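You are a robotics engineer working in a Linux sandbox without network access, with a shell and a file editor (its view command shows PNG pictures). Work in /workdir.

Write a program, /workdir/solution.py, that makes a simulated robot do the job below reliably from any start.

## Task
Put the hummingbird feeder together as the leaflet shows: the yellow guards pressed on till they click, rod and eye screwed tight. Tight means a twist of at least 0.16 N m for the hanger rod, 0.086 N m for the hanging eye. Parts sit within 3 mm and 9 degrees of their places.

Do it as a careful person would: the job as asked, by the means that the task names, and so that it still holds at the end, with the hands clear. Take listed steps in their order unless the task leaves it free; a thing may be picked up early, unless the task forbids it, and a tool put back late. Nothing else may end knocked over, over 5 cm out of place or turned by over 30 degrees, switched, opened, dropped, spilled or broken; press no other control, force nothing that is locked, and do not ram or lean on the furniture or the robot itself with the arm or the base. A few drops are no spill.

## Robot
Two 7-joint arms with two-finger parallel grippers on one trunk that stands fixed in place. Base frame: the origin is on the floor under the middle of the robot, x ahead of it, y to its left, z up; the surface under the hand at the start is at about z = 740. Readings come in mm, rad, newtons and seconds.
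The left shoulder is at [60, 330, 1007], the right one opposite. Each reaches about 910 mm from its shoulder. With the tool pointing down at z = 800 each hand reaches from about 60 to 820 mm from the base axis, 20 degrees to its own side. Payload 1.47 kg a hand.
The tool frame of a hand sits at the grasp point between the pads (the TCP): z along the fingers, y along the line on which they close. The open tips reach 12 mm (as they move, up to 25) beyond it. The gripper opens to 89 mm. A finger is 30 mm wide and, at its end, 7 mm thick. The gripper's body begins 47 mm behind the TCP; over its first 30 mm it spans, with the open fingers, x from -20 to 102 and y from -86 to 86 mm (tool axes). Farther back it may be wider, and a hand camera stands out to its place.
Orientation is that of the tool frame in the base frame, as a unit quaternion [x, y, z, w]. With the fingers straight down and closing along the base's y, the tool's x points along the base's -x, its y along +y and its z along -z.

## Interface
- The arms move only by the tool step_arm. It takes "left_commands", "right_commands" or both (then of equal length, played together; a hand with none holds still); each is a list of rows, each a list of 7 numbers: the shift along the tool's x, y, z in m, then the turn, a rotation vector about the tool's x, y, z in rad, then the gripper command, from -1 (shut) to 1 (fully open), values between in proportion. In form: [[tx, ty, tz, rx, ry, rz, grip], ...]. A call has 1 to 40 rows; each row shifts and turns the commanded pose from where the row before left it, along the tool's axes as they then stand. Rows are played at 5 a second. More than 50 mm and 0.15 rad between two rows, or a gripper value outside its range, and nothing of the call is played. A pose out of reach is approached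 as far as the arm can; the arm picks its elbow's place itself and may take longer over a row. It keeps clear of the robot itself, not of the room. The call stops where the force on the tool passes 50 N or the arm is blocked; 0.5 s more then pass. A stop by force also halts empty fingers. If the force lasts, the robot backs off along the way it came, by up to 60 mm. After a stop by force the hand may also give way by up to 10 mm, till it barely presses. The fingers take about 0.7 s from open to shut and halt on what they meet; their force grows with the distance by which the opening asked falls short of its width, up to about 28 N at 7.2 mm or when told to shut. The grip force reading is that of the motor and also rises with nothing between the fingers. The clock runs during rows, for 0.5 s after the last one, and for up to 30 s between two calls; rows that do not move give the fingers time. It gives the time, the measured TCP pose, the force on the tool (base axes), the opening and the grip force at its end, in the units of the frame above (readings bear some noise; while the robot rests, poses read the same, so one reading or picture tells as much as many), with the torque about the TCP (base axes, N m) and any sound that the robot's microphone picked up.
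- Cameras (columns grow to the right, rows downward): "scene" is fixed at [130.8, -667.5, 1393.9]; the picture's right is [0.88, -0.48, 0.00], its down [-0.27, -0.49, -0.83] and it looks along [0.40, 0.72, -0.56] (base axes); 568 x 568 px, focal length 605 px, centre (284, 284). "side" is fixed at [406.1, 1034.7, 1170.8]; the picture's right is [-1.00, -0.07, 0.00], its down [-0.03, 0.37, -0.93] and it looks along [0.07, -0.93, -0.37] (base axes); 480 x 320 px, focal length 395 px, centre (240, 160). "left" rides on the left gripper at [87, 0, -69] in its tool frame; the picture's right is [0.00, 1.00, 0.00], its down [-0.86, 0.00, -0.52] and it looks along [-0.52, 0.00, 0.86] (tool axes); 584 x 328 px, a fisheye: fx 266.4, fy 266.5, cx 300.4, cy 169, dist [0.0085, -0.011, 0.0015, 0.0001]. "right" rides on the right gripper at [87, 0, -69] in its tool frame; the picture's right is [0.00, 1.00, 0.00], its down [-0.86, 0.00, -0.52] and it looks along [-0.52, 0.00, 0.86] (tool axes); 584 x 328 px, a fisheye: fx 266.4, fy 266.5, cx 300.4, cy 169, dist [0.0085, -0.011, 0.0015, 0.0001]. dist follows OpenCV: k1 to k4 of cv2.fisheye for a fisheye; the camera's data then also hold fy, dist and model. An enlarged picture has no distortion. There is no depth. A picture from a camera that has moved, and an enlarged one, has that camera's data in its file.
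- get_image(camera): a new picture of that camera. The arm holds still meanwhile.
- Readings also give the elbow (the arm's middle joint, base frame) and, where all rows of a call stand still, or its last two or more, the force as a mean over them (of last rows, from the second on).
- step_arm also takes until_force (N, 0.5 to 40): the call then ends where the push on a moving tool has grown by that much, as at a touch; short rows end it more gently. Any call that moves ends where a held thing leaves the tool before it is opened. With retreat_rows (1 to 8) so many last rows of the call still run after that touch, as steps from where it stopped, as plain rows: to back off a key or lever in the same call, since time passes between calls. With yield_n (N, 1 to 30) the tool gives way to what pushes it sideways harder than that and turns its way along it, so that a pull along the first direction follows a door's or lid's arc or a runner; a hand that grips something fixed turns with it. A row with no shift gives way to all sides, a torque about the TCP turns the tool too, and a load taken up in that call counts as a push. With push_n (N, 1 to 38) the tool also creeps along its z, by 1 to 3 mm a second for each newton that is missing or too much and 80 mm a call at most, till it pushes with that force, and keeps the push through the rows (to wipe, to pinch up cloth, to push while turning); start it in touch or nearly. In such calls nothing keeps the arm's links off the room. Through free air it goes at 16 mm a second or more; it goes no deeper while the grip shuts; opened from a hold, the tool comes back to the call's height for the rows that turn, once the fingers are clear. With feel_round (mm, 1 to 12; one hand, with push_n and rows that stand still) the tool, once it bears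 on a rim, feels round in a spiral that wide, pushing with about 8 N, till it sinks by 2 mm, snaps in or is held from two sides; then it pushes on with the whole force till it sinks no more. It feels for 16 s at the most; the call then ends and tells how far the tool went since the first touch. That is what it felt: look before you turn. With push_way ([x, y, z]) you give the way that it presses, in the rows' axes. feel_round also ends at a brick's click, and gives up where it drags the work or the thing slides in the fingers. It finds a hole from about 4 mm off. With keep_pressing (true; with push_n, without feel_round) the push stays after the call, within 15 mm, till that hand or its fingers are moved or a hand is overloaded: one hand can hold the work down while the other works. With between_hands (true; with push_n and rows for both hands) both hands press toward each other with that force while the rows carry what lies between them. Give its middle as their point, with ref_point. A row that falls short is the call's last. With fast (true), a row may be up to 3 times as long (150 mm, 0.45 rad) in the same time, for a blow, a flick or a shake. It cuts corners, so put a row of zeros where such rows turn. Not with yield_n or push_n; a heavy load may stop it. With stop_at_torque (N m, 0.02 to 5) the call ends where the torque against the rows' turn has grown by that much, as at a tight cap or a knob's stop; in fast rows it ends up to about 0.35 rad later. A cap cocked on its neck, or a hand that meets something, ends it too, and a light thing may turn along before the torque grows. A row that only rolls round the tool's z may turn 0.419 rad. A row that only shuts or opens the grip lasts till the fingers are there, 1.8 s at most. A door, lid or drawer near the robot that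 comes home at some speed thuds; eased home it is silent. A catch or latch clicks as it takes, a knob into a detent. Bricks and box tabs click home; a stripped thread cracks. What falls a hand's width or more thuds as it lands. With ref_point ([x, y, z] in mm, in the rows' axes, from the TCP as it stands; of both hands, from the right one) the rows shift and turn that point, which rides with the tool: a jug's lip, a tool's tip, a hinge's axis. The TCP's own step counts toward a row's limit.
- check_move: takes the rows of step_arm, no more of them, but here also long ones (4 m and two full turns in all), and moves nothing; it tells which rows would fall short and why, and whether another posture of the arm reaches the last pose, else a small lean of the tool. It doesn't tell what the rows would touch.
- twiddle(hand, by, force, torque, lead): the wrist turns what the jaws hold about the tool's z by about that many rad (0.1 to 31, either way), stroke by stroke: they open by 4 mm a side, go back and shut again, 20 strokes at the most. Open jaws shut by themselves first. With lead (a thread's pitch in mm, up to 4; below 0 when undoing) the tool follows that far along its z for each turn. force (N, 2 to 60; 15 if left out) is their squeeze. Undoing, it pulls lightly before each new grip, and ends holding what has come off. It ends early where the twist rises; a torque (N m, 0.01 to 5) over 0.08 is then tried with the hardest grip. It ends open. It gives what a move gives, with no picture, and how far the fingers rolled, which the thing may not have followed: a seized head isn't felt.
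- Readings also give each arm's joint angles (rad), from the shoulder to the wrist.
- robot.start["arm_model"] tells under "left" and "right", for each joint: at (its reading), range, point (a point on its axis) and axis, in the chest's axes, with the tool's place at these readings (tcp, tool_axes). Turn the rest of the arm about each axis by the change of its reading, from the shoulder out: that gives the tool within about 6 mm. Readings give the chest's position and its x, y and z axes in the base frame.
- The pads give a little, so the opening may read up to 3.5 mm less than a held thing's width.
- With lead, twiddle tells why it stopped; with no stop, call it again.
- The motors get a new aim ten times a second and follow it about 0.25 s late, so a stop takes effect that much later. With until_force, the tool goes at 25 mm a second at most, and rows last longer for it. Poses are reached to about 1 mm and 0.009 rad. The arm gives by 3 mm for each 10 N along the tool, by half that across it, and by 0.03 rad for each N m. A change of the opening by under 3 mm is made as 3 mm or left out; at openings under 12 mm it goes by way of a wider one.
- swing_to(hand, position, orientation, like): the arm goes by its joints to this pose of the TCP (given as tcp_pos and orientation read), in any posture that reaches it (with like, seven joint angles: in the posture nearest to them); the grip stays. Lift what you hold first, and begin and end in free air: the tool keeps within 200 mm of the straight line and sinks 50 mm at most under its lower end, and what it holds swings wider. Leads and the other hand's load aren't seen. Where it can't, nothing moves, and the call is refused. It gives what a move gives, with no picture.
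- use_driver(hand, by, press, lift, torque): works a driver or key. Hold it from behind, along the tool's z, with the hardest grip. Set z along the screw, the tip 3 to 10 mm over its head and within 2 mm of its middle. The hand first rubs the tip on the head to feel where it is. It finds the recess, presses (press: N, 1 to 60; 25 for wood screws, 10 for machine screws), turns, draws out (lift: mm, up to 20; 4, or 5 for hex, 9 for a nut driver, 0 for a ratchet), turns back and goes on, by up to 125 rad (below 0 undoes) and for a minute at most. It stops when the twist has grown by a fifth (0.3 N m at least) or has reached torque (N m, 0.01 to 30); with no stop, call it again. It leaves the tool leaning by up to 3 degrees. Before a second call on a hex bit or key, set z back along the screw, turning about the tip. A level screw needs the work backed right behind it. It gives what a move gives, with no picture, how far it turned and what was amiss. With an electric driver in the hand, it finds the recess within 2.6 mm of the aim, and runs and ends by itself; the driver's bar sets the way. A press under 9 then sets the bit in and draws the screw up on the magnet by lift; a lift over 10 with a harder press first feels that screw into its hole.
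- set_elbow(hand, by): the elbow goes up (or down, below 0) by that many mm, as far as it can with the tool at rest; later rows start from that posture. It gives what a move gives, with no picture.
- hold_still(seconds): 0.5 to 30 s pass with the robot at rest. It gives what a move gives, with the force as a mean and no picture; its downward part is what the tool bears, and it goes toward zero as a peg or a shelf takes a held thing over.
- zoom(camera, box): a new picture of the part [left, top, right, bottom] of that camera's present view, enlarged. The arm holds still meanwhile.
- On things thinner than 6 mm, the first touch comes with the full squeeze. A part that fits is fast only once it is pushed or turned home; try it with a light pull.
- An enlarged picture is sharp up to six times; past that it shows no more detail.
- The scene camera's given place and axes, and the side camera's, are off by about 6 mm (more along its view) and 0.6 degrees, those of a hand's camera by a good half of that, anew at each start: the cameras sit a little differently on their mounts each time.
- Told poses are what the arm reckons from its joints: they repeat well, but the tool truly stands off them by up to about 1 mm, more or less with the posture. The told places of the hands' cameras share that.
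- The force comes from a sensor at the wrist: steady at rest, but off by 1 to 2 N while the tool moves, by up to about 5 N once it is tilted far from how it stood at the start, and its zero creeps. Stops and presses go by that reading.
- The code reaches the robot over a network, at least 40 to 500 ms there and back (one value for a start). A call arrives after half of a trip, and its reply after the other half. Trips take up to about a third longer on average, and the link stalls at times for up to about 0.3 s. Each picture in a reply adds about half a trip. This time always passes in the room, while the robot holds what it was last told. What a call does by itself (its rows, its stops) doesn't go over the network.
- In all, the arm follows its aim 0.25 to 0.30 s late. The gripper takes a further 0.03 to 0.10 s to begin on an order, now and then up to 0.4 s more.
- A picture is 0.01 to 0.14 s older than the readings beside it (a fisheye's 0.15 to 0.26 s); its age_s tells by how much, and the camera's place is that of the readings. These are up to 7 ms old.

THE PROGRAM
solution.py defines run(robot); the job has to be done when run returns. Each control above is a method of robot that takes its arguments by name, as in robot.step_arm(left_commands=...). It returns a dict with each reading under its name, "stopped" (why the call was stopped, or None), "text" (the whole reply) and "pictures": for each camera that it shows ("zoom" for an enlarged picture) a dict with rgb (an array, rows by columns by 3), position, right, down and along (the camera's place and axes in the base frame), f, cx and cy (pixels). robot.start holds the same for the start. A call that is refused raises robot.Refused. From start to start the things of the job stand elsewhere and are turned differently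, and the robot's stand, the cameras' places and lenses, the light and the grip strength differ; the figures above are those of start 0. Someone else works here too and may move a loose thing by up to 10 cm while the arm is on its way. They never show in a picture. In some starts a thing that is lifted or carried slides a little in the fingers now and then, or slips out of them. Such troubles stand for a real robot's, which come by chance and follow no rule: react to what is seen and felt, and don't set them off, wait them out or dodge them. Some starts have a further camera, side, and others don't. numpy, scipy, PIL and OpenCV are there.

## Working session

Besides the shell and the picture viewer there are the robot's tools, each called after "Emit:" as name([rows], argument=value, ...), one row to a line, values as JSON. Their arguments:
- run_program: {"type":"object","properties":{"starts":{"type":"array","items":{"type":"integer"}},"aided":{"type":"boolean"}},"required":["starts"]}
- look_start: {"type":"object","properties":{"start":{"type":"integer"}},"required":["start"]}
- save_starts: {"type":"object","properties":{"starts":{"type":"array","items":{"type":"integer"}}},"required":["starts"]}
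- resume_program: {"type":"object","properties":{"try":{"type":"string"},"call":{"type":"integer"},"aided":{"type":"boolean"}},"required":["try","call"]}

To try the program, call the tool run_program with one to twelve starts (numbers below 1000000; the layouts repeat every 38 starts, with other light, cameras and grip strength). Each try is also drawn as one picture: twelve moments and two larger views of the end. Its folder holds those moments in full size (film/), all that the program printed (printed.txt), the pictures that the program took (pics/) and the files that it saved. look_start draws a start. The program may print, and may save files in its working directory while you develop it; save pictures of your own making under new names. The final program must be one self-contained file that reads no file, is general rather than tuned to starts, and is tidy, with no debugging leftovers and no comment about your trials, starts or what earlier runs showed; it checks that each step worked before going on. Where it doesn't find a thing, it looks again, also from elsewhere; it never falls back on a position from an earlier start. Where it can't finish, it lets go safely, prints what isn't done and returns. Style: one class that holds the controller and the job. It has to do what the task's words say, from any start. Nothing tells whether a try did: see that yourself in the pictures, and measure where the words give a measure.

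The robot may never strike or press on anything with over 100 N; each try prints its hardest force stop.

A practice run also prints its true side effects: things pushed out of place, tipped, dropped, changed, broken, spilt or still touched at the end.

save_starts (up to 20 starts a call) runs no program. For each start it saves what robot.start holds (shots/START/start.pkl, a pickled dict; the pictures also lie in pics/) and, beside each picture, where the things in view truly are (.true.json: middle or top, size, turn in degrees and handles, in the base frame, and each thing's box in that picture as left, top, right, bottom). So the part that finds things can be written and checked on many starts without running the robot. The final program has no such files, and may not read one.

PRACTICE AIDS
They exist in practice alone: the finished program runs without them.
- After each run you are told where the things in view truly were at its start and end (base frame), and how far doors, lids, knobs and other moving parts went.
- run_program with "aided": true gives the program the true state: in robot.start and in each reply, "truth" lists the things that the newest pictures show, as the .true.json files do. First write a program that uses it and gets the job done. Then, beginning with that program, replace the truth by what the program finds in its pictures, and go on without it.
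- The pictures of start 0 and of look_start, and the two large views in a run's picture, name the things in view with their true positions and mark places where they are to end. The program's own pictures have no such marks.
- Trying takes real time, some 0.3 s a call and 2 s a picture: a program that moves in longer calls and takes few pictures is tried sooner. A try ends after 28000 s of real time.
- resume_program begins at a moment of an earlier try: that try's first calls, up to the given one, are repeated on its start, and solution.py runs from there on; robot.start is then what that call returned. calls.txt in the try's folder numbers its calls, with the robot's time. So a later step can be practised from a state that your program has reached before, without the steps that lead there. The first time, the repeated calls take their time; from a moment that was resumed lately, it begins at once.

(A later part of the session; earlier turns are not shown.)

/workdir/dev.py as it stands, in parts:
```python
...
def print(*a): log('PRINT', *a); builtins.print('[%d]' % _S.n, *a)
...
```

```bash
cd /workdir && awk '/==== step 21/,/==== step 22/' runs/015_start0/log.txt | cut -c1-170 | awk '$1>=526 && $1<=587' | head -64; echo ......;  awk '/==== step 21/,/==== step 22/' runs/015_start0/log.txt | cut -c1-170 | awk '$1>=691 && $1<=732'
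```

```text
  526 R t757 n4  [555.9  -0.2 236.7] e [-0.5  0.5 -0.1] y-24 q69 F [ 0.4 -0.7 -0.5] Mz 0.04 w 38.4 
  527 R t760 n12  [ 378.6 -438.9  250.6] e [-1.4  1.1  0.6] y0 q-23 F [ 0.3 -0.5 -0.4] Mz 0.04 w 38.4 
   528 L t761 n1  [379.7 439.2 251.5] e [-0.3 -0.8  1.5] y0 q6 F [ 0.2  0.  -0.2] Mz 0.0 w 0.0 
   529 L t765 n16  [558.4  52.  139.9] e [ 1.   0.  -0.4] y88 q75 F [ 0.1 -0.5 -0.1] Mz -0.01 w 0.0 
   530 L t768 n8  [558.1  52.9  72.5] e [ 0.7  0.9 -0.8] y88 q67 F [ 0.1 -0.5 -0.4] Mz -0.01 w 0.0 
   531 L t769 n4  [557.9  52.9  69.1] e [ 0.5  0.9 -1.2] y88 q67 F [ 0.2 -0.3 -0.3] Mz -0.02 w 0.0 
   532 L t770 n4  [558.2  52.6  68.2] e [0.8 0.6 0.9] y88 q67 F [-1.1  0.   3.1] Mz -0.02 w 0.0 
   533 L t772 n4  [558.3  52.7  68.1] e [1.1 0.6 3.8] y88 q66 F [-2.1  0.2  7.7] Mz -0.04 w 0.0 
   534 L t773 n4  [559.   52.8  68.5] e [2.2 0.5 7.2] y88 q66 F [-3.8  0.6 12.7] Mz -0.04 w 0.0 
   535 L t775 n4  [559.1  52.9  68.5] e [3.1 0.4 8.2] y88 q66 F [-3.5  0.2 13.9] Mz -0.05 w 0.0 
  536 R t776 n1  [ 378.1 -438.9  250.8] e [-1.9  1.1  0.8] y0 q-23 F [ 0.2 -0.5 -0.2] Mz 0.03 w 35.2 
  537 R t780 n17  [562.6  -7.9 155.7] e [-0.7  0.1 -0.2] y-41 q67 F [ 0.8 -0.3 -0.7] Mz 0.05 w 35.2 
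  538 fit feeder [556.33  -1.41  -0.  ] d [ 1.03 -0.25  0.  ] yaw 42.3 (-0.5) lean 0.0 share 0.66 cover [557.0, -1.0] y132.0 t0 z[36. 60.] | basin [557.0, 0.0] y83.0 t0 z
  539 R t783 n4  [563.5  -8.2 126.2] e [-0.7  0.1  0.3] y-41 q66 F [ 0.5 -0.5 -0.2] Mz 0.04 w 35.2 
  540 R t785 n8 {'until_force': 5.0} [564.   -8.6  86.4] e [-0.2 -0.3  0.5] y-41 q65 F [ 0.6 -0.5 -0.2] Mz 0.04 w 35.2 
  541 R t786 n3  [563.9  -8.4  86.6] e [-0.3 -0.1  0.7] y-41 q65 F [ 0.6 -0.4 -0.2] Mz 0.04 w 35.2 
  542 R t788 n1  [564.5  -7.8  86.1] e [0.3 0.5 0.2] y-41 q65 F [ 2.3  1.  -0.4] Mz 0.01 w 23.7 
  543 R t789 n4  [564.2  -8.1  86.1] e [0.1 0.4 0.2] y-43 q66 F [ 3.5  2.2 -0.4] Mz 0.01 w 23.7 
  544 R t791 n4  [563.9  -8.4  86. ] e [0.  0.3 0.1] y-44 q67 F [ 3.6  1.9 -0.3] Mz 0.0 w 23.7 
  545 R t792 n4  [563.7  -8.6  86. ] e [0.  0.3 0.1] y-46 q68 F [ 2.8  1.6 -0.3] Mz 0.02 w 23.7 
  546 R t794 n4  [563.4  -8.9  86. ] e [-0.1  0.2  0.1] y-47 q69 F [ 3.3  1.7 -0.4] Mz 0.0 w 23.7 
  547 R t795 n4  [563.2  -9.3  86. ] e [-0.1  0.   0.1] y-49 q69 F [ 3.5  2.1 -0.3] Mz 0.0 w 23.7 
  548 R t796 n4  [563.1  -9.4  86. ] e [0.  0.1 0.1] y-50 q70 F [ 1.7  0.3 -0.2] Mz 0.07 w 23.7 
  549 R t798 n4  [562.7  -9.7  86. ] e [-0.2 -0.   0.1] y-52 q71 F [ 3.3  1.7 -0.5] Mz 0.02 w 23.7 
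  550 R t800 n4  [562.6  -9.6  85.9] e [-0.   0.2 -0. ] y-53 q72 F [ 2.   0.1 -0.4] Mz 0.05 w 23.7 
  551 R t801 n4  [562.3  -9.9  85.9] e [-0.1  0.1 -0. ] y-55 q73 F [ 2.6  1.6 -0.4] Mz 0.02 w 23.7 
  552 R t802 n4  [562.  -10.1  85.9] e [-0.2  0.  -0. ] y-56 q74 F [ 3.6  1.9 -0.4] Mz 0.0 w 23.7 
  553 R t804 n4  [561.7 -10.1  86. ] e [-0.3  0.2  0.1] y-58 q75 F [ 1.8 -0.1 -0.3] Mz 0.04 w 23.7 
  554 R t805 n4  [561.5 -10.3  85.9] e [-0.2  0.1 -0. ] y-59 q75 F [ 2.3  0.3 -0.4] Mz 0.04 w 23.7 
  555 R t807 n4  [561.1 -10.5  86. ] e [-0.4  0.1  0.1] y-61 q76 F [ 3.5  1.2 -0.4] Mz -0.01 w 23.7 
  556 R t808 n4  [560.9 -10.6  86. ] e [-0.3  0.1  0.1] y-62 q77 F [ 1.7 -0.3 -0.4] Mz 0.03 w 23.7 
  557 R t810 n4  [560.7 -10.8  86. ] e [-0.3  0.   0.1] y-64 q78 F [ 2.8  1.3 -0.3] Mz 0.02 w 23.7 
  558 R t811 n4  [560.4 -10.8  85.9] e [-0.3  0.1 -0. ] y-65 q79 F [ 1.8 -0.3 -0.3] Mz 0.07 w 23.7 
  559 R t812 n4  [560.  -11.   85.9] e [-0.5  0.1 -0. ] y-67 q80 F [ 3.2  1.4 -0.4] Mz 0.02 w 23.7 
  560 R t814 n4  [559.9 -11.1  85.9] e [-0.3  0.1 -0. ] y-68 q80 F [ 1.6 -0.4 -0.2] Mz 0.05 w 23.7 
  561 R t815 n4  [559.6 -11.2  86. ] e [-0.4  0.1  0.1] y-70 q81 F [ 2.6  0.5 -0.3] Mz 0.03 w 23.7 
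  562 R t817 n4  [559.3 -11.3  86. ] e [-0.4  0.1  0.1] y-71 q82 F [ 2.7  0.8 -0.1] Mz 0.06 w 23.7 
  563 R t818 n4  [559.  -11.2  85.9] e [-0.5  0.2 -0. ] y-73 q83 F [ 1.5 -0.4 -0. ] Mz 0.06 w 23.7 
  564 R t820 n4  [558.7 -11.4  85.9] e [-0.5  0.1 -0. ] y-74 q84 F [ 3.6  1.4 -0.2] Mz 0.06 w 23.7 
  565 R t821 n4  [558.5 -11.4  85.9] e [-0.4  0.2 -0. ] y-76 q85 F [ 1.8 -0.3 -0.1] Mz 0.08 w 23.7 
  566 R t823 n4  [558.  -11.7  85.9] e [-0.7 -0.  -0. ] y-77 q85 F [ 3.2  1.1 -0.1] Mz 0.03 w 23.7 
  567 R t824 n4  [557.8 -11.7  85.9] e [-0.6  0.  -0. ] y-79 q86 F [ 1.7 -0.2 -0.1] Mz 0.06 w 23.7 
  568 R t826 n4  [557.3 -11.5  86.1] e [-0.8  0.3  0.2] y-80 q87 F [2.9 1.4 0. ] Mz 0.04 w 23.7 
  569 R t827 n4  [557.1 -11.5  86.1] e [-0.8  0.3  0.2] y-82 q88 F [ 1.7  0.  -0.2] Mz 0.05 w 23.7 
  570 R t828 n4  [556.9 -11.7  85.9] e [-0.7  0.1 -0. ] y-83 q89 F [ 2.9  1.4 -0.2] Mz 0.04 w 23.7 
  571 R t830 n4  [556.7 -11.7  85.9] e [-0.6  0.2 -0. ] y-85 q90 F [ 1.6 -0.  -0.1] Mz 0.08 w 23.7 
  572 R t831 n4  [556.4 -11.8  85.9] e [-0.6  0.1 -0. ] y-86 q91 F [ 3.1  1.6 -0.1] Mz 0.04 w 23.7 
  573 R t833 n4  [556.3 -12.1  85.9] e [-0.5 -0.2 -0. ] y-88 q92 F [ 1.6 -0.1 -0. ] Mz 0.08 w 23.7 
  574 R t834 n4  [555.9 -12.1  85.9] e [-0.6 -0.2 -0. ] y-89 q93 F [2.6 1.5 0. ] Mz 0.07 w 23.7 
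  575 R t836 n4  [555.5 -11.9  86. ] e [-0.7  0.   0.1] y-91 q94 F [ 1.8 -0.1 -0.2] Mz 0.07 w 23.7 
  576 R t837 n4  [555.1 -11.9  86. ] e [-0.8  0.   0.1] y-92 q95 F [ 2.7  1.4 -0.1] Mz 0.04 w 23.7 
  577 R t839 n4  [554.8 -11.8  85.7] e [-0.9  0.1 -0.2] y-94 q96 F [ 1.6 -0.4  0. ] Mz 0.09 w 23.7 
  578 R t840 n4  [554.4 -11.9  85.7] e [-1.  -0.  -0.2] y-95 q97 F [ 3.1  1.4 -0.1] Mz 0.05 w 23.7 
  579 R t842 n4  [554.6 -11.7  86. ] e [-0.5  0.1  0.1] y-97 q98 F [ 1.3 -0.3 -0.3] Mz 0.08 w 23.7 
  580 R t843 n4  [554.4 -11.7  86. ] e [-0.4  0.1  0.1] y-98 q99 F [ 1.8 -0.3 -0.3] Mz 0.08 w 23.7 
  581 R t844 n4  [553.8 -11.7  85.9] e [-0.8  0.1 -0. ] y-100 q100 F [ 2.2  0.1 -0.2] Mz 0.1 w 23.7 
  582 R t846 n1  [553.3 -11.6  86.1] e [-1.3  0.2  0.2] y-100 q100 F [ 1.1 -0.6 -0.3] Mz 0.1 w 38.4 
  583 R t847 n6  [553.2 -12.4 196.3] e [-1.4 -0.6  0.4] y-100 q107 F [ 0.7 -0.7 -0.3] Mz 0.08 w 38.4 
  584 L t850 n8  [558.5  52.6 139.4] e [ 1.1  0.6 -0.9] y88 q75 F [ 0.3 -0.7 -0.6] Mz -0.02 w 0.0 
  585 L t853 n16  [379.3 439.7 251.4] e [-0.7 -0.3  1.4] y0 q6 F [ 0.3 -0.5 -0.1] Mz 0.01 w 0.0 
   586 R t854 n1  [553.3 -12.  196. ] e [-1.3 -0.2  0.1] y-100 q107 F [ 0.9 -0.9 -0.2] Mz 0.09 w 50.4 
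   587 R t856 n5  [553.7 -12.4 236.1] e [-0.9 -0.6  0.2] y-100 q110 F [ 0.8 -0.7 -0.3] Mz 0.09 w 50.4 
......
  691 L t1035 n8 {'until_force': 5.0} [570.9   7.9  86.9] e [0.2 0.2 1. ] y64 q63 F [ 0.2 -0.5  1.7] Mz -0.01 w 35.6 
  692 L t1036 n3  [570.9   7.9  86.8] e [0.2 0.2 0.9] y64 q63 F [-0.1 -0.3  2.4] Mz -0.01 w 35.6 
  693 L t1037 n1  [570.4   8.1  86.8] e [-0.3  0.4  0.9] y64 q63 F [-0.6  0.   3.1] Mz 0.01 w 23.7 
  694 L t1039 n4  [570.8   8.   86.8] e [-0.1  0.5  0.9] y63 q63 F [-2.3  1.   3.3] Mz -0.01 w 23.7 
  695 L t1040 n4  [571.2   7.9  86.8] e [0.  0.5 0.9] y61 q61 F [-1.9  0.5  3.7] Mz -0.02 w 23.7 
  696 L t1042 n4  [571.5   7.9  86.7] e [0.1 0.6 0.8] y60 q61 F [-2.6  0.7  3.7] Mz -0.04 w 23.7 
  697 L t1043 n4  [571.7   7.8  86.7] e [0.1 0.7 0.8] y58 q60 F [-0.2 -0.8  2.7] Mz 0.0 w 23.7 
  698 L t1045 n4  [572.    7.7  86.7] e [0.1 0.7 0.8] y57 q59 F [-2.   0.4  4. ] Mz -0.02 w 23.7 
  699 L t1046 n4  [572.3   7.6  87. ] e [0.2 0.8 1.1] y55 q58 F [-2.6  1.   3.9] Mz -0.05 w 23.7 
  700 L t1048 n4  [572.6   7.4  87. ] e [0.3 0.7 1.1] y54 q58 F [-2.1  0.9  3.5] Mz -0.03 w 23.7 
  701 L t1049 n4  [572.8   7.4  86.7] e [0.3 0.9 0.8] y52 q57 F [-2.3  0.9  4.2] Mz -0.04 w 23.7 
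  702 L t1050 n4  [573.1   7.3  86.8] e [0.3 1.  0.9] y51 q56 F [-2.6  1.4  3.7] Mz -0.02 w 23.7 
  703 L t1052 n4  [573.3   7.1  86.8] e [0.3 0.9 0.9] y49 q55 F [-1.8  2.1  3.6] Mz -0.02 w 23.7 
  704 L t1053 n4  [573.7   6.8  86.8] e [0.5 0.8 0.9] y48 q54 F [-2.   1.9  4.4] Mz 0.03 w 23.7 
  705 L t1055 n4  [574.1   6.8  86.8] e [0.7 1.  0.9] y46 q54 F [0.1 1.  2.8] Mz 0.09 w 23.7 
  706 L t1056 n4  [574.3   6.7  86.9] e [0.7 1.1 1. ] y45 q53 F [0.2 1.  3. ] Mz 0.09 w 23.7 
  707 L t1058 n4  [574.6   6.8  86.9] e [0.8 1.4 1. ] y43 q52 F [0.1 0.6 3.4] Mz 0.12 w 23.7 
  708 L t1059 n4  [575.1   6.9  86.7] e [1.2 1.7 0.8] y42 q51 F [-0.   0.8  2.9] Mz 0.13 w 23.7 
  709 L t1061 n4  [575.5   6.8  86.7] e [1.4 1.8 0.8] y40 q51 F [0.9 1.7 3.1] Mz 0.15 w 23.7 
  710 L t1062 n4  [575.9   6.7  86.8] e [1.6 1.9 0.9] y39 q50 F [0.8 1.7 3.4] Mz 0.13 w 23.7 
  711 L t1064 n4  [576.3   6.4  86.9] e [1.8 1.8 1. ] y37 q49 F [1.2 2.  2.6] Mz 0.16 w 23.7 
  712 L t1065 n4  [576.7   6.1  87. ] e [2.1 1.8 1.1] y36 q48 F [1.2 2.3 3.2] Mz 0.13 w 23.7 
  713 L t1066 n4  [576.9   5.9  86.9] e [2.1 1.8 1. ] y34 q48 F [3.2 1.1 2.2] Mz 0.17 w 23.7 
  714 L t1068 n4  [576.8   5.4  86.8] e [1.9 1.5 0.9] y33 q47 F [3.5 0.8 2.3] Mz 0.27 w 23.7 
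  715 L t1069 n4  [576.8   5.4  86.8] e [1.9 1.5 0.9] y33 q47 F [3.6 0.8 2.4] Mz 0.22 w 23.7 
  716 L t1071 n4  [576.9   5.   86.8] e [1.8 1.3 0.9] y31 q46 F [2.1 1.8 2.6] Mz 0.23 w 23.7 
  717 L t1072 n4  [576.9   5.   86.8] e [1.8 1.3 0.9] y31 q46 F [3.1 1.3 2.2] Mz 0.2 w 23.7 
  718 L t1074 n4  [577.2   4.7  86.7] e [2.  1.3 0.8] y30 q45 F [3.1 0.9 2.4] Mz 0.2 w 23.7 
  719 L t1075 n4  [577.2   4.3  86.7] e [1.8 1.1 0.8] y28 q45 F [1.2 2.4 3.3] Mz 0.21 w 23.7 
  720 L t1077 n4  [577.2   4.2  86.7] e [1.8 1.  0.8] y28 q45 F [1.5 2.3 3.2] Mz 0.16 w 23.7 
  721 L t1078 n4  [577.3   3.9  86.6] e [1.8 1.  0.7] y27 q44 F [1.  2.3 3.7] Mz 0.17 w 23.7 
  722 L t1080 n4  [577.3   3.6  86.6] e [1.7 0.9 0.7] y25 q43 F [0.8 1.3 2.8] Mz 0.21 w 23.7 
  723 L t1081 n4  [577.1   3.2  86.6] e [1.4 0.8 0.7] y24 q42 F [2.2 1.1 3. ] Mz 0.24 w 23.7 
  724 L t1082 n4  [577.1   3.2  86.6] e [1.4 0.8 0.7] y24 q42 F [2.5 1.2 2.8] Mz 0.21 w 23.7 
  725 L t1084 n4  [577.1   2.9  86.6] e [1.3 0.7 0.7] y22 q42 F [2.2 1.3 2.6] Mz 0.25 w 23.7 
  726 L t1085 n4  [577.1   2.9  86.6] e [1.3 0.7 0.7] y22 q41 F [2.6 1.2 2.6] Mz 0.22 w 23.7 
  727 L t1087 n4  [577.3   2.4  86.8] e [1.4 0.5 0.9] y21 q41 F [3.  0.7 2.9] Mz 0.29 w 23.7 
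  728 L t1088 n4  [577.3   2.4  86.8] e [1.4 0.5 0.9] y21 q41 F [3.2 0.6 2.9] Mz 0.25 w 23.7 
  729 L t1090 n1  [577.1   2.4  87. ] e [1.2 0.5 1.1] y21 q41 F [0.8 0.3 0.7] Mz 0.02 w 37.6 
  730 L t1092 n6  [576.6   1.9 196.5] e [ 0.7 -0.   0.6] y21 q47 F [ 0.  -0.4  0. ] Mz -0.01 w 37.6 
  731 R t1094 n8  [553.5 -53.5 137.8] e [ 0.5 -0.7 -2.5] y-100 q92 F [ 1.2 -0.7 -0.6] Mz 0.13 w 0.0 
  732 R t1098 n17  [ 381.3 -441.5  247.9] e [ 1.3 -1.5 -2.1] y0 q-13 F [ 0.7 -0.5 -0.8] Mz 0.04 w 0.0 
```

```bash
cd /workdir && awk '/==== step 23/,0' runs/015_start0/log.txt | cut -c1-185 | grep -E "stop_at|PRINT|> (put|screw|tigh|hold)|feel|fit (eye)" | head -60; cat runs/013_start0/printed.txt | cut -c1-200 | tail -50
```

```text
  773 fit eye [470.71 238.21   0.11] d [-0.54  0.14  0.  ] yaw 77.4 (+1.9) lean 0.0 share 0.91 
 > put_on left .
  781 fit eye [565.79 -14.95 198.81] d [ 0.31 -0.92  0.  ] yaw 64.5 (-0.4) lean 0.2 share 0.97 basin [570.0, 0.0] y49.0 t0 z[ 0. 68.] | moat [570.0, 0.0] y-94.0 t0 z[151. 175.] | rod [5
  792 fit eye [565.57 -13.66 198.62] d [0.21 0.46 0.  ] yaw 68.7 (-0.2) lean 0.3 share 1.00 basin [571.0, 1.0] y49.0 t0 z[ 0. 68.] | rod [571.0, 1.0] y98.0 t0 z[ 56. 185.] | cover [572.
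  799 L t1191 n3 {'push_n': 8, 'feel_round': 3} [571.7   1.  226. ] e [-1.3 -0.  -5.9] y65 q102 F [-1.3  0.6  6.3] Mz 0.0 w 4.0 the left tool went since the first touch: [-1.0, 0.5, -5.
 801 L t1201 n23 {'stop_at_torque': 0.043} [572.7   0.6 225.6] e [-1.3 -0.6  3.1] y-115 q-69 F [-2.   0.1  5.6] Mz 0.01 w 4.0 
 > screw_down eye@[573.   1. 176.]
  812 L t1226 n36 {'stop_at_torque': 0.043} [572.4   0.7 225.7] e [-0.5  0.4  2.9] y-115 q-69 F [-0.3  0.1  4. ] Mz 0.01 w 4.0 
  823 L t1249 n36 {'stop_at_torque': 0.043} [573.2  -0.2 225.3] e [ 0.2 -0.8  2.4] y-119 q-73 F [0.5 0.4 3.7] Mz 0.0 w 4.0 
  834 L t1271 n36 {'stop_at_torque': 0.043} [574.5   0.8 226. ] e [-0.7 -0.9  3.3] y-123 q-77 F [-2.2  0.2  4.6] Mz 0.01 w 4.0 
  845 L t1293 n36 {'stop_at_torque': 0.043} [574.8   1.9 225.3] e [-0.9 -1.4  3.3] y-127 q-80 F [-2.1 -1.2  3.5] Mz 0.01 w 4.0 
  856 L t1318 n36 {'stop_at_torque': 0.043} [575.6   3.2 225.1] e [-1.2 -0.7  3.4] y-131 q-84 F [-1.9 -0.3  4.1] Mz -0.01 w 4.0 
  869 L t1340 n36 {'stop_at_torque': 0.043} [577.7   4.3 225.7] e [ 0.  -0.4  2.8] y-134 q18 F [ 0.2 -0.3  0.7] Mz -0.02 w 4.0 stopped in row 15 (left hand): the torque grew by the amou
 > tighten left eye@[578.   5. 176.]
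  > hold_feeder right
 PRINT Setback: there is no room for the hand.
 > screw_down eye@[578.   4. 176.]
  895 R t1386 n36 {'stop_at_torque': 0.043} [576.7   4.4 225.2] e [0.7 0.5 2.5] y-33 q-89 F [ 0.8  0.1 -0.6] Mz 0.05 w 4.0 stopped in row 6 (right hand): the torque grew by the amount a
 > tighten right eye@[577.   4. 176.]
  > hold_feeder left
 PRINT Setback: the eye did not get tight.
 > screw_down eye@[579.   3. 176.]
  980 R t1537 n36 {'stop_at_torque': 0.043} [578.1   3.2 226.2] e [ 0.9 -0.   2.6] y-54 q85 F [-0.1 -0.8  3.6] Mz 0.05 w 4.0 
  989 R t1553 n36 {'stop_at_torque': 0.043} [577.4   1.8 226. ] e [-0.5 -0.3  3.1] y-49 q-29 F [ 0.6  0.1 -0.4] Mz 0.03 w 4.0 stopped in row 15 (right hand): the torque grew by the amou
 > tighten right eye@[578.   2. 176.]
  > hold_feeder left
 PRINT Setback: there is no room to tighten the eye.
 > screw_down eye@[580.   2. 176.]
  1021 R t1614 n33 {'stop_at_torque': 0.043} [578.9   2.8 226. ] e [-0.6  0.7  3.1] y-102 q-20 F [ 0.6  0.9 -0.8] Mz 0.04 w 4.0 stopped in row 2 (right hand): the torque grew by the amo
 > tighten right eye@[580.   2. 176.]
  > hold_feeder left
 PRINT Setback: there is no room to tighten the eye.
 > screw_down eye@[581.   3. 176.]
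  1059 R t1681 n33 {'stop_at_torque': 0.043} [580.6   2.9 226.1] e [-0.5 -0.1  3.4] y-102 q-14 F [ 1.6  1.  -0.3] Mz 0.02 w 4.0 stopped in row 2 (right hand): the torque grew by the amo
 > tighten right eye@[581.   3. 176.]
  > hold_feeder left
 PRINT Setback: there is no room to tighten the eye.
 > screw_down eye@[583.   2. 176.]
  1095 R t1746 n33 {'stop_at_torque': 0.043} [582.    2.2 226.4] e [-0.4  0.3  3.8] y-103 q-8 F [ 1.   1.1 -0.6] Mz 0.04 w 4.0 stopped in row 2 (right hand): the torque grew by the amou
 > tighten right eye@[582.   2. 176.]
  > hold_feeder left
 PRINT Setback: there is no room to tighten the eye.
 > screw_down eye@[584.   2. 176.]
  1129 R t1808 n32 {'stop_at_torque': 0.043} [583.8   1.8 225.9] e [-0.3  0.6  2.8] y-103 q-38 F [ 0.4  0.2 -0.7] Mz 0.03 w 4.0 stopped in row 2 (right hand): the torque grew by the amo
 > tighten right eye@[584.   2. 176.]
  > hold_feeder left
 PRINT Setback: there is no room to tighten the eye.
 PRINT Not done: the eye, the last check.
```

```bash
cd /workdir && ls runs/015_start0 | grep -v "^f0\|^f1\|^state" ; cat runs/015_start0/printed.txt | tail -20; ls runs/013_start0; awk '/==== step 23/,0' runs/015_start0/log.txt | cut -c1-150 | awk '$1>=896 && $1<=962' | awk 'NR%2==1'
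```

```text
calls.txt
film
film.png
log.txt
pics
printed.txt
solution.py
[585] Setback: the rod did not get tight.
[872] Setback: there is no room for the hand.
[958] Setback: the eye did not get tight.
[1001] Setback: there is no room to tighten the eye.
[1035] Setback: there is no room to tighten the eye.
[1073] Setback: there is no room to tighten the eye.
[1107] Setback: there is no room to tighten the eye.
[1140] Setback: there is no room to tighten the eye.
[1140] Not done: the eye, the last check.
calls.txt
film
film.png
fit006_rod.png
log.txt
pics
printed.txt
solution.py
  896 R t1388 n1  [576.7   4.4 225.1] e [ 0.   0.  -0.1] y128 q-89 F [ 0.9 -0.5 -0.7] Mz 0.04 w 38.0 
  898 R t1393 n17  [ 379.6 -439.7  249.7] e [-0.4  0.3 -0.3] y0 q-17 F [ 0.9 -0.5 -0.8] Mz 0.05 w 38.0 
   900 L t1398 n15  [610.3  43.5 140.9] e [-1.3 -0.3  0.6] y49 q65 F [-0.6  0.   0.1] Mz 0.04 w 0.0 
   902 L t1402 n3  [610.4  44.   74.3] e [-1.2  0.2  1. ] y49 q62 F [-0.5 -0.2  0.2] Mz 0.02 w 0.0 
   904 L t1405 n4  [611.5  43.4  70.6] e [-0.1 -0.4  0.3] y49 q61 F [-0.1 -0.   0.2] Mz 0.0 w 0.0 
   906 L t1408 n4  [612.2  43.   68.4] e [ 0.6 -0.9  4.1] y49 q61 F [-2.2  1.4  7.2] Mz -0.03 w 0.0 
   908 L t1410 n4  [612.4  43.1  68.3] e [ 1.8 -1.5  8.9] y49 q61 F [-3.2  1.4 13.8] Mz -0.06 w 0.0 
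  910 R t1415 n14  [577.    4.2 291.3] e [ 0.4  0.4 -1.1] y-52 q92 F [ 1.2 -0.1 -0.6] Mz 0.05 w 20.0 
  912 R t1417 n5  [577.8   1.5 248.6] e [ 0.1 -0.9 -0.2] y-48 q88 F [ 0.6 -0.4 -0.7] Mz 0.05 w 20.0 
  914 R t1420 n3  [578.    2.2 221.9] e [ 0.3 -0.2 -0.5] y-48 q89 F [ 0.6 -0.3 -0.5] Mz 0.04 w 20.0 
  916 R t1423 n4  [578.3   2.7 221.9] e [ 0.6  0.3 -0.5] y-49 q90 F [ 3.8  2.  -0.7] Mz 0.06 w 4.0 
  918 R t1426 n4  [578.2   2.6 221.9] e [ 0.5  0.2 -0.5] y-52 q93 F [ 3.6  1.7 -0.7] Mz 0.05 w 4.0 
  920 R t1429 n4  [578.2   2.7 221.9] e [ 0.5  0.3 -0.5] y-55 q96 F [ 2.6  0.4 -0.8] Mz 0.04 w 4.0 
  922 R t1432 n4  [578.2   2.7 221.9] e [ 0.5  0.3 -0.5] y-58 q98 F [ 2.   0.  -0.6] Mz 0.05 w 4.0 
  924 R t1435 n4  [578.1   2.7 221.9] e [ 0.4  0.3 -0.5] y-61 q101 F [ 1.9  0.1 -0.7] Mz 0.04 w 4.0 
  926 R t1438 n4  [578.1   2.7 221.9] e [ 0.4  0.3 -0.5] y-64 q104 F [ 2.   0.1 -0.6] Mz 0.05 w 4.0 
  928 R t1440 n4  [578.1   2.7 221.9] e [ 0.4  0.3 -0.5] y-67 q107 F [ 2.2 -0.  -0.9] Mz 0.03 w 4.0 
  930 R t1443 n4  [578.1   2.8 221.9] e [ 0.4  0.4 -0.5] y-70 q111 F [ 2.1  0.  -0.7] Mz 0.04 w 4.0 
  932 R t1446 n4  [578.    2.7 221.9] e [ 0.3  0.3 -0.5] y-73 q114 F [ 1.8 -0.2 -0.6] Mz 0.04 w 4.0 
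  934 R t1449 n4  [578.    2.7 221.8] e [ 0.3  0.3 -0.6] y-76 q116 F [ 1.7  0.2 -0.9] Mz 0.04 w 4.0 
  936 R t1452 n4  [578.    2.7 221.8] e [ 0.3  0.3 -0.6] y-79 q119 F [ 2.  -0.1 -0.7] Mz 0.03 w 4.0 
  938 R t1455 n4  [577.9   2.8 221.8] e [ 0.2  0.4 -0.6] y-82 q122 F [ 2.  -0.  -0.7] Mz 0.04 w 4.0 
  940 R t1458 n4  [577.8   2.8 221.7] e [ 0.1  0.4 -0.7] y-85 q125 F [ 1.7 -0.  -0.6] Mz 0.04 w 4.0 
  942 R t1461 n4  [577.8   2.9 221.7] e [ 0.1  0.5 -0.7] y-88 q128 F [ 1.8  0.2 -0.6] Mz 0.05 w 4.0 
  944 R t1464 n4  [578.    2.8 221.7] e [ 0.3  0.4 -0.7] y-91 q130 F [-0.   0.8 -0.7] Mz 0.06 w 4.0 
  946 R t1467 n4  [577.8   2.8 221.7] e [ 0.1  0.4 -0.7] y-94 q133 F [ 1.3  0.4 -0.6] Mz 0.06 w 4.0 
  948 R t1470 n4  [577.8   2.8 221.7] e [ 0.1  0.4 -0.7] y-97 q136 F [ 1.7  0.1 -0.6] Mz 0.05 w 4.0 
  950 R t1472 n4  [577.9   2.8 221.7] e [ 0.2  0.4 -0.7] y-100 q139 F [ 0.8  0.9 -0.6] Mz 0.04 w 4.0 
  952 R t1475 n4  [577.8   2.8 221.7] e [ 0.1  0.4 -0.7] y-103 q142 F [ 1.9  0.6 -0.7] Mz 0.05 w 4.0 
  954 R t1478 n4  [578.    2.8 221.7] e [ 0.3  0.4 -0.7] y-106 q144 F [-0.3  1.1 -0.7] Mz 0.06 w 4.0 
  956 R t1481 n6  [578.    1.9 331.5] e [ 0.3 -0.5 -0.9] y-106 q143 F [ 0.8 -0.2 -0.9] Mz 0.03 w 38.0 
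  958 L t1487 n15  [378.9 439.5 248.6] e [-1.1 -0.5 -1.4] y0 q-19 F [-0.1 -0.7  0.9] Mz -0.01 w 0.0 
  960 L t1490 n1  [379.3 439.5 249.2] e [-0.7 -0.5 -0.8] y0 q-19 F [-0.3 -0.3  0.7] Mz -0.01 w 88.8 
  962 L t1496 n12  [469.4  61.1 231.3] e [-0.  -0.9 -0.3] y0 q41 F [ 0.4 -1.4  0.7] Mz 0.07 w 88.8 
```

```bash
cd /workdir && cat runs/013_start0/log.txt 2>/dev/null | cut -c1-220 | tail -60; cat e5.py | head -80
```

```text
21 inch right t 304.5 [600.7, 17.4, 830.8] F [0.45, -2.85, -0.13] M [0.02, 0.17, 0.17] w 23.7 28.2
  yaw 85.9 torque 0.117 left [-2.61, 0.37, 14.05] [0.14, 0.06, -0.05]
22 inch right t 305.9 [600.1, 17.4, 830.9] F [0.64, -1.61, -0.06] M [0.06, 0.13, 0.16] w 23.7 27.9
  yaw 84.5 torque 0.109 left [-2.37, 0.4, 13.97] [0.14, 0.04, -0.04]
    truth feeder basin [601.0, 27.0, 780.0] 96.0 0 [746.0, 815.0]
    truth hanger rod [601.0, 27.0, 867.0] 16.0 0 [802.0, 931.0]
24 inch right t 307.6 [599.6, 17.5, 831.0] F [-0.24, -2.39, -0.13] M [0.02, 0.12, 0.18] w 23.7 27.1
  yaw 83.0 torque 0.122 left [-1.96, 0.38, 13.81] [0.14, 0.04, -0.05]
25 inch right t 309.1 [599.6, 17.8, 831.0] F [-1.44, -2.22, 0.09] M [0.11, 0.07, 0.24] w 23.7 27.6
  yaw 81.7 torque 0.171 left [-1.44, 0.57, 13.6] [0.16, 0.03, -0.05]
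    truth feeder basin [600.0, 27.0, 780.0] 95.0 0 [745.0, 815.0]
    truth hanger rod [601.0, 28.0, 867.0] 13.0 0 [802.0, 932.0]
27 inch right t 310.7 [599.5, 17.7, 830.8] F [-2.72, -1.62, -0.24] M [0.07, 0.13, 0.29] w 23.7 28.2
  yaw 80.2 torque 0.208 left [-0.89, 0.34, 13.31] [0.15, 0.03, -0.05]
28 inch right t 312.2 [599.1, 17.5, 830.7] F [-1.62, -0.58, -0.14] M [0.06, 0.11, 0.28] w 23.7 27.9
  yaw 78.5 torque 0.206 left [-0.66, 0.15, 13.22] [0.13, 0.01, -0.05]
    truth feeder basin [601.0, 27.0, 780.0] 95.0 0 [746.0, 814.0]
    truth hanger rod [601.0, 27.0, 867.0] 13.0 0 [802.0, 931.0]
30 inch right t 313.8 [599.2, 17.9, 830.8] F [-3.33, -1.48, -0.12] M [0.04, 0.13, 0.32] w 23.7 28.2
  yaw 77.2 torque 0.233 left [-0.1, 0.19, 12.93] [0.15, 0.01, -0.05]
31 inch right t 315.3 [598.8, 18.0, 830.8] F [-2.2, -0.16, -0.13] M [0.09, 0.07, 0.31] w 23.7 28.2
  yaw 75.6 torque 0.231 left [0.06, 0.12, 12.89] [0.13, 0.0, -0.06]
    truth feeder basin [601.0, 27.0, 780.0] 94.0 0 [746.0, 814.0]
    truth hanger rod [601.0, 27.0, 867.0] 12.0 0 [802.0, 931.0]
33 inch right t 316.9 [598.5, 18.1, 830.7] F [-1.88, 0.02, -0.3] M [0.08, 0.09, 0.33] w 23.7 27.9
  yaw 74.2 torque 0.254 left [0.32, 0.0, 12.74] [0.12, -0.03, -0.05]
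34 inch right t 318.4 [598.4, 18.3, 830.6] F [-2.28, 0.07, -0.2] M [0.07, 0.09, 0.35] w 23.7 27.7
  yaw 72.7 torque 0.271 left [0.59, -0.04, 12.56] [0.11, -0.05, -0.04]
    truth feeder basin [601.0, 27.0, 780.0] 94.0 0 [746.0, 814.0]
    truth hanger rod [601.0, 27.0, 867.0] 10.0 0 [802.0, 931.0]
36 inch right t 320.0 [598.1, 18.4, 830.6] F [-2.05, 0.3, -0.08] M [0.11, 0.07, 0.36] w 23.7 27.6
  yaw 71.1 torque 0.282 left [0.87, -0.13, 12.45] [0.13, -0.06, -0.04]
37 inch right t 321.5 [597.2, 18.8, 830.7] F [-3.2, -0.04, -0.03] M [0.14, 0.01, 0.34] w 23.7 28.1
  yaw 69.7 torque 0.254 left [1.27, 0.02, 12.29] [0.13, -0.05, -0.05]
    truth feeder basin [600.0, 27.0, 780.0] 93.0 0 [746.0, 815.0]
    truth hanger rod [600.0, 28.0, 867.0] 8.0 0 [802.0, 931.0]
39 inch right t 323.1 [597.0, 19.0, 830.7] F [-3.69, 0.04, 0.01] M [0.11, 0.07, 0.41] w 23.7 27.9
  yaw 68.2 torque 0.320 left [1.59, -0.03, 12.08] [0.13, -0.06, -0.05]
40 inch right t 324.6 [596.7, 19.5, 830.8] F [-3.9, 0.1, -0.14] M [0.16, 0.04, 0.42] w 23.7 28.1
  yaw 66.8 torque 0.331 left [2.06, 0.23, 11.9] [0.12, -0.08, -0.04]
    truth feeder basin [600.0, 28.0, 780.0] 92.0 0 [745.0, 815.0]
    truth hanger rod [600.0, 28.0, 867.0] 7.0 0 [802.0, 931.0]
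42 inch right t 326.2 [596.4, 19.7, 830.7] F [-3.85, -0.07, -0.14] M [0.15, 0.04, 0.43] w 23.7 27.3
  yaw 65.5 torque 0.343 left [2.28, 0.21, 11.8] [0.12, -0.08, -0.04]
43 inch right t 327.6 [595.9, 20.1, 830.6] F [-4.11, 0.2, 0.22] M [0.2, 0.02, 0.45] w 23.7 27.6
  yaw 63.8 torque 0.361 left [2.6, 0.3, 11.64] [0.11, -0.1, -0.03]
    truth feeder basin [599.0, 28.0, 780.0] 91.0 0 [746.0, 815.0]
    truth hanger rod [599.0, 28.0, 867.0] 5.0 0 [802.0, 931.0]
45 inch right t 329.3 [595.9, 20.4, 830.7] F [-4.23, 0.82, -0.22] M [0.24, -0.03, 0.46] w 23.7 28.0
  yaw 62.4 torque 0.368 left [2.86, 0.22, 11.57] [0.1, -0.1, -0.04]
46 inch right t 330.8 [595.9, 20.5, 830.8] F [-3.52, 1.52, -0.14] M [0.23, -0.04, 0.43] w 23.7 27.7
  yaw 60.9 torque 0.340 left [3.02, 0.17, 11.54] [0.13, -0.1, -0.04]
    truth feeder basin [599.0, 28.0, 780.0] 91.0 0 [745.0, 815.0]
    truth hanger rod [600.0, 28.0, 867.0] 5.0 0 [802.0, 931.0]
48 inch right t 332.4 [595.7, 20.5, 830.8] F [-3.51, 1.45, -0.36] M [0.25, -0.04, 0.42] w 23.7 27.6
  yaw 59.4 torque 0.330 left [3.12, 0.01, 11.42] [0.11, -0.11, -0.04]
49 inch right t 333.9 [595.5, 21.0, 830.9] F [-3.48, 1.71, -0.25] M [0.27, -0.07, 0.42] w 23.7 27.9
  yaw 58.3 torque 0.330 left [3.37, 0.08, 11.32] [0.12, -0.11, -0.04]
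    truth feeder basin [599.0, 28.0, 780.0] 91.0 1 [745.0, 816.0]
    truth hanger rod [599.0, 29.0, 867.0] 4.0 1 [802.0, 932.0]
def run(robot):
    x=X(robot); h='right'; x.grip[h]=-1
    def tr(h='right'):
        v=x.see(h,np.array([600,30,815.]),70)
        for t in v.truth:
            if t['name'] in('hanger rod','feeder basin'): log('    truth',t['name'],t['centre'],t['yaw'],t['tilt'],t['foot_top_z'])
        return v
    x.jaws(h,36); x.aim[h]=x.pose(h); x.by(h,[0,0,70])
    R=tool(90,-30); A=np.array([601,27,807.5]); P=A-R@[4,0,25]
    x.go(h,P-R[:,2]*160+[0,0,30],R); x.go(h,P-R[:,2]*50,R,rest=3)
    T=x.fit(tr(),'rod',frame([601,27,802]),span=2,spread=(2,2,.3,.01,.01,1e-5)); A[:2]=T[:2,3]; P=A-R@[4,0,25]
    g='left'; x.jaws(g,0); RL=tool(-88,-25); Q=np.array([601,27,785.7])+52*heading(92)-RL@[15,0,24.4]
    x.go(g,Q+[0,60,120],RL); x.go(g,Q+[0,0,8],RL,step=25); x.by(g,[0,0,-14],step=2,until_force=3); x.by(g,[0,0,-9],step=3,rest=2)
    x.go(h,P,R,step=12,rest=2,until_force=8); x.still(h); F0=np.array(x.last[h+'_mean force']); M0=np.array(x.last[h+'_moment']); x.jaws(h,0,rest=2); tr()
    robot.get_image(camera='scene'); robot.get_image(camera='left')
    for i in range(22):
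        B=frame(A)@frame(axes=turn('z',-1.5))@frame(-A)@x.aim[h]; D=np.linalg.inv(x.aim[h])@B; x.aim[h]=B
        L=x.step(h,[[*D[:3,3]/1000,*Rotation.from_matrix(D[:3,:3]).as_rotvec(),-1]]+[[0]*6+[-1]]*3,'inch')
        F=np.array(L[h+'_mean force'])-F0; M=np.array(L[h+'_moment'])-M0
        log('  yaw %.1f'%bearing(-x.pose(h)[:,0]),'torque %.3f'%(M+np.cross((x.pose(h)[:3,3]-A)/1000,F))[2],'left',L['left_mean force'],L['left_moment'])
        if i%2==1: tr()
```

```bash
cd /workdir && cut -c1-190 runs/016_start32/log.txt | grep -v "^ *[0-9]* [LR] t" | head -50; python3 - <<'E'
import pickle,numpy as np
np.set_printoptions(precision=2,suppress=True,linewidth=200)
for s in range(38):
    st=pickle.load(open(f'shots/{s}/start.pkl','rb'))
    print(s,np.array(st['left_tcp_pos']).round(),np.array(st['left_joint angles']),np.array(st['right_tcp_pos']).round(),np.array(st['right_joint angles'])) if s%4==0 or s==23 else 0
print(st['arm_model']['left']['range'])
E
```

```text
 time_s: 12.8
left_tcp_pos: [379.5, 440.4, 996.0]
left_orientation: [1.0, -0.001, 0.0, -0.001]
left_contact_force: [-0.2, -0.3, 0.1]
left_moment: [0.02, -0.02, -0.01]
left_gripper_width: 88.7
left_gripper_force: 0.2
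left_joint angles: [0.4, -0.586, -0.604, 2.391, -0.337, 1.269, -0.019]
left_elbow: [-45.0, 407.1, 1275.0]
right_tcp_pos: [380.0, -440.0, 996.2]
right_orientation: [1.0, 0.0, -0.001, 0.001]
right_contact_force: [0.0, -0.1, 0.0]
right_moment: [0.02, 0.0, 0.0]
right_gripper_width: 88.7
right_gripper_force: 0.0
right_joint angles: [-0.375, -0.468, 0.04, 2.402, 0.017, 1.208, -0.347]
right_elbow: [-18.0, -297.2, 1291.8]
chest position: [-0.1, 0.1, 1007.1]
chest axes: [[1.0, 0.0001, 0.0], [-0.0001, 1.0, 0.0], [0.0, 0.0, 1.0]]
 time_s: 37.5
left_tcp_pos: [380.1, 440.5, 995.7]
left_orientation: [1.0, 0.002, 0.0, 0.0]
left_contact_force: [-0.1, 0.0, 0.0]
left_moment: [0.01, -0.02, 0.0]
left_gripper_width: 88.7
left_gripper_force: 0.0
left_joint angles: [0.937, -0.937, -0.922, 2.346, -0.698, 1.504, 0.333]
left_elbow: [-34.9, 530.2, 1206.0]
right_tcp_pos: [380.4, -440.2, 996.4]
right_orientation: [1.0, -0.001, 0.0, -0.001]
right_contact_force: [-0.2, -0.3, 0.4]
right_moment: [0.06, -0.04, 0.0]
right_gripper_width: 88.7
right_gripper_force: 0.0
right_joint angles: [0.398, -0.583, -0.604, 2.388, -0.332, 1.267, -0.021]
right_elbow: [-44.1, -405.9, 1275.1]
chest position: [0.1, 0.0, 1007.1]
chest axes: [[1.0, 0.0, -0.0001], [0.0, 1.0, 0.0], [0.0001, 0.0, 1.0]]
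0 [ 384.  259. 1056.] [ 0.89 -0.59 -0.5   2.25 -0.28  1.43 -2.64] [ 390.  -34. 1072.] [ 0.66 -0.12  0.06  1.87  0.01  1.39 -2.42]
4 [ 441.  141. 1045.] [ 0.75 -0.19 -0.26  2.01 -0.05  1.32 -2.64] [ 490. -295.  998.] [ 1.36 -0.39 -1.13  2.1  -0.37  1.24 -2.76]
8 [ 504.  104. 1003.] [ 0.09  0.08  0.4   1.85 -0.03  1.22 -2.65] [ 404. -226. 1068.] [ 1.35 -0.64 -0.77  2.13 -0.43  1.51 -2.43]
12 [ 452.   99. 1036.] [ 0.48 -0.08  0.05  1.93  0.    1.29 -2.61] [ 383. -259. 1100.] [ 1.3  -0.74 -0.7   2.09 -0.45  1.65 -2.43]
16 [ 434.  160. 1030.] [ 0.69 -0.24 -0.24  2.1  -0.06  1.27 -2.67] [ 438. -224. 1081.] [ 1.67 -0.71 -0.98  1.97 -0.57  1.62 -2.33]
20 [ 447.  117. 1028.] [ 0.47 -0.12  0.03  2.    0.    1.27 -2.64] [ 413. -208. 1044.] [ 1.39 -0.59 -0.82  2.16 -0.43  1.42 -2.42]
23 [ 452.   98. 1027.] [ 0.48 -0.08  0.05  1.96  0.01  1.26 -2.61] [ 394. -243. 1081.] [ 1.33 -0.7  -0.74  2.12 -0.45  1.57 -2.43]
24 [ 389.   43. 1088.] [ 0.61 -0.14  0.09  1.85  0.01  1.43 -2.44] [ 406. -349. 1046.] [-0.95 -0.62  0.68  2.23  0.38  1.43  2.71]
28 [ 448.  116. 1058.] [ 0.47 -0.12  0.03  1.92  0.    1.35 -2.64] [ 392. -246. 1101.] [ 1.33 -0.7  -0.72  2.07 -0.44  1.63 -2.43]
32 [ 542.  316. 1015.] [ 1.81 -0.68 -1.41  1.84 -0.67  1.46 -2.61] [ 459. -657. 1080.] [-0.46  0.14 -0.25  1.56  0.04  1.45  2.43]
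36 [ 434.  162. 1060.] [ 0.7  -0.24 -0.24  2.02 -0.06  1.36 -2.67] [ 412. -210. 1051.] [ 1.39 -0.59 -0.81  2.14 -0.42  1.44 -2.42]
[[-3.05433, 3.05433], [-2.02458, 2.05949], [-3.05433, 3.05433], [-0.05236, 3.15905], [-3.05433, 3.05433], [-1.65806, 3.10669], [-3.05433, 3.05433]]
```

```bash
cd /workdir && grep -n "==== " runs/015_start1/log.txt | tail -4 | cut -c1-100; grep -E "fit (flower|guard|perch|cover)|put_on|PRINT|feel" runs/015_start1/log.txt | grep -A3 "put_on" | cut -c1-175 | grep -v "^--" | tail -48
```

```text
503: ==== step 18 add ('perch', 2) call 428 cpu 64 real 1391
526: ==== step 19 add ('perch', 3) call 447 cpu 66 real 1459
549: ==== step 20 add ('perch', 4) call 466 cpu 67 real 1529
645: ==== end call 520 cpu 74 real 2112
 > put_on right .
  188 fit flower [433.32  61.75  73.99] d [ 1.19 -0.4  -0.01] yaw -16.1 (+0.0) lean 0.4 share 0.85 flower [433.0, 63.0] y134.0 t0 z[74. 84.]
  197 fit flower [445.3   73.36  39.7 ] d [0.07 0.3  0.  ] yaw -16.3 (+0.4) lean 0.0 share 0.93 flower [445.0, 75.0] y134.0 t0 z[40. 50.]
   200 fit flower [ 803.72 -193.64   -0.2 ] d [0.17 0.52 0.  ] yaw 8.0 (-0.1) lean 0.2 share 0.89 flower [803.0, -192.0] y-142.0 t0 z[ 0. 10.]
 > put_on right .
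  218 fit flower [494.66  74.87  80.4 ] d [ 0.82 -1.13 -0.01] yaw -16.4 (+0.0) lean 0.5 share 0.84 flower [494.0, 77.0] y-166.0 t0 z[80. 90.]
  228 fit flower [511.43  71.29  39.7 ] d [-0.19 -0.06  0.  ] yaw -16.8 (-0.1) lean 0.0 share 0.89 flower [511.0, 73.0] y-167.0 t0 z[40. 50.]
  231 fit flower [ 411.96 -193.4     0.16] d [-0.13 -2.89 -0.  ] yaw 27.3 (-0.1) lean 0.2 share 0.83 flower [411.0, -192.0] y118.0 t0 z[ 0. 10.]
 > put_on right .
  237 fit flower [500.37 124.15  79.75] d [ 0.84 -0.86 -0.01] yaw 43.4 (-0.1) lean 0.8 share 0.83 flower [499.0, 126.0] y133.0 t1 z[79. 89.] | cover [479.0, 107.0] y-46.0 t0 z
  246 fit flower [513.03 137.69  39.7 ] d [-0.12 -0.09  0.  ] yaw 43.3 (+0.0) lean 0.0 share 0.93 flower [513.0, 140.0] y133.0 t0 z[40. 50.]
  249 fit flower [ 625.54 -115.      0.  ] d [-0.33 -0.09  0.  ] yaw 42.1 (-0.7) lean 0.0 share 0.89 flower [625.0, -113.0] y12.0 t0 z[ 0. 10.]
 > put_on right .
  255 fit flower [450.93 121.34  79.6 ] d [ 0.39 -0.65  0.  ] yaw 103.4 (-0.1) lean 0.6 share 0.83 flower [450.0, 123.0] y74.0 t1 z[79. 90.]
  265 fit flower [446.73 139.31  39.7 ] d [ 0.47 -0.14  0.  ] yaw 103.4 (-0.0) lean 0.0 share 0.93 flower [446.0, 141.0] y74.0 t0 z[40. 50.]
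  269 fit guard [ 466.2  -255.9     0.11] d [-0.72 -0.47 -0.  ] yaw 0.0 (+0.0) lean 0.0 share 0.99 guard [467.0, -254.0] y57.0 t0 z[ 0. 14.]
 > put_on right .
  275 fit guard [432.91  65.59  73.5 ] d [ 1.98 -0.54  0.  ] yaw -106.5 (+0.0) lean 0.6 share 0.96 guard [431.0, 67.0] y-49.0 t0 z[73. 87.] | flower [444.0, 75.0] y134.0 t0 z[
  283 fit guard [443.23  72.08  49.7 ] d [-1.18 -0.7   0.  ] yaw -106.6 (-0.0) lean 0.0 share 0.91 guard [444.0, 74.0] y-49.0 t0 z[52. 66.] | flower [444.0, 75.0] y134.0 t0 z[
  298 fit guard [ 568.89 -267.08    0.11] d [ 0.42 -0.09  0.  ] yaw 0.0 (-0.0) lean 0.0 share 1.00 guard [569.0, -265.0] y-50.0 t0 z[ 0. 14.]
 > put_on right .
  304 fit guard [500.09  81.3   73.8 ] d [-0.04 -0.52  0.01] yaw -46.4 (+0.0) lean 0.4 share 0.89 guard [500.0, 83.0] y-97.0 t0 z[74. 88.] | flower [511.0, 73.0] y-166.0 t0 z[
  313 fit guard [510.41  72.42  49.7 ] d [-0.67  1.17  0.  ] yaw -46.4 (-0.0) lean 0.0 share 0.89 flower [511.0, 73.0] y-166.0 t0 z[40. 50.] | guard [511.0, 73.0] y-97.0 t0 z[
   327 fit guard [ 530.24 -309.81    0.11] d [ 0.41 -0.48  0.  ] yaw 0.0 (-0.0) lean 0.0 share 0.97 guard [530.0, -308.0] y-156.0 t0 z[ 0. 14.]
 > put_on right .
  345 fit guard [502.86 126.6   73.51] d [ 0.76 -0.84  0.  ] yaw 13.7 (+0.0) lean 0.2 share 0.87 guard [502.0, 128.0] y-39.0 t1 z[73. 88.] | flower [512.0, 140.0] y134.0 t0 z[
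  353 fit guard [512.07 136.66  49.7 ] d [-0.43 -0.88  0.  ] yaw 13.6 (-0.0) lean 0.0 share 0.87 guard [512.0, 139.0] y-39.0 t0 z[52. 66.] | flower [512.0, 140.0] y134.0 t0 z[
   365 fit guard [ 683.23 -426.36    2.47] d [ 1.31 -0.97  0.45] yaw -11.7 (+1.0) lean 87.6 share 0.98 guard [682.0, -431.0] y170.0 t86 z[-9. 14.]
 > put_on right .
  385 fit guard [453.75 124.8   77.72] d [ 1.35 -1.54  0.01] yaw 103.8 (-0.0) lean 0.2 share 0.89 guard [453.0, 126.0] y65.0 t0 z[78. 93.] | flower [446.0, 141.0] y74.0 t0 z[4
  395 fit guard [447.18 138.49  49.7 ] d [ 0.67 -0.76  0.  ] yaw 103.4 (-0.0) lean 0.0 share 0.89 flower [446.0, 141.0] y74.0 t0 z[40. 50.] | guard [446.0, 141.0] y65.0 t0 z[5
  410 fit perch [490.47 -33.68  -0.  ] d [-0.57  1.22  0.  ] yaw -156.2 (-0.4) lean 0.0 share 0.89 perch [478.0, -39.0] y-156.0 t0 z[ 0. 15.]
 > put_on left .
  418 fit perch [414.57 172.68  67.81] d [ 0.21  0.17 -0.  ] yaw 133.3 (+0.2) lean 0.3 share 0.96 perch [405.0, 183.0] y133.0 t0 z[67. 83.]
  428 fit perch [425.27 162.98  39.7 ] d [-0.08 -0.28  0.  ] yaw 133.7 (+0.0) lean 0.0 share 0.84 perch [416.0, 173.0] y134.0 t0 z[40. 55.]
  431 fit perch [484.61 318.3    0.  ] d [ 0.41 -0.7   0.  ] yaw -143.1 (-0.5) lean 0.0 share 0.85 perch [473.0, 310.0] y-143.0 t0 z[ 0. 15.]
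 > put_on left .
  437 fit perch [412.2   40.85  67.58] d [ 0.51 -0.84  0.  ] yaw -136.2 (+0.2) lean 0.4 share 0.91 perch [402.0, 32.0] y-137.0 t0 z[68. 83.]
  447 fit perch [423.5   52.05  39.7 ] d [ 0.22 -0.31  0.  ] yaw -136.5 (-0.6) lean 0.0 share 0.80 perch [413.0, 44.0] y-137.0 t0 z[40. 55.]
  450 fit perch [562.89 412.39   0.  ] d [ 0.24 -1.1   0.  ] yaw 96.7 (-0.4) lean 0.0 share 0.84 perch [560.0, 426.0] y97.0 t0 z[ 0. 15.]
 > put_on left .
  456 fit perch [525.59 150.3   74.72] d [ 1.55  0.36 -0.  ] yaw 43.8 (-0.3) lean 0.3 share 0.78 perch [534.0, 159.0] y44.0 t0 z[75. 90.] | flower [513.0, 140.0] y134.0 t0 z[4
  466 fit perch [535.36 159.98  39.7 ] d [0.2  0.14 0.  ] yaw 44.3 (+0.7) lean 0.0 share 0.78 perch [544.0, 170.0] y44.0 t0 z[40. 55.]
   469 fit perch [465.95 433.51   0.  ] d [ 0.38 -1.56  0.  ] yaw -158.3 (-0.1) lean 0.0 share 0.90 perch [453.0, 429.0] y-158.0 t0 z[ 0. 15.]
 > put_on left .
  489 fit perch [525.12  57.08  75.1 ] d [ 3.23 -2.42  0.01] yaw -46.7 (-0.3) lean 0.5 share 0.87 perch [532.0, 50.0] y-46.0 t4 z[71. 89.] | flower [511.0, 73.0] y-166.0 t0 z[
  498 fit perch [522.31  60.39  75.31] d [-0.05  0.15  0.  ] yaw -46.1 (-0.1) lean 0.3 share 0.84 perch [529.0, 53.0] y-46.0 t4 z[71. 89.] | flower [511.0, 73.0] y-166.0 t0 z[
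  505 L t763 n3 {'push_n': 8, 'feel_round': 3} [532.7  48.7  83.2] e [-0.4 -1.3 -1.3] y-46 q22 F [ 1.8 -1.5  8.1] Mz -0.01 w 14.7 the left tool went since the first touch: [-0
```

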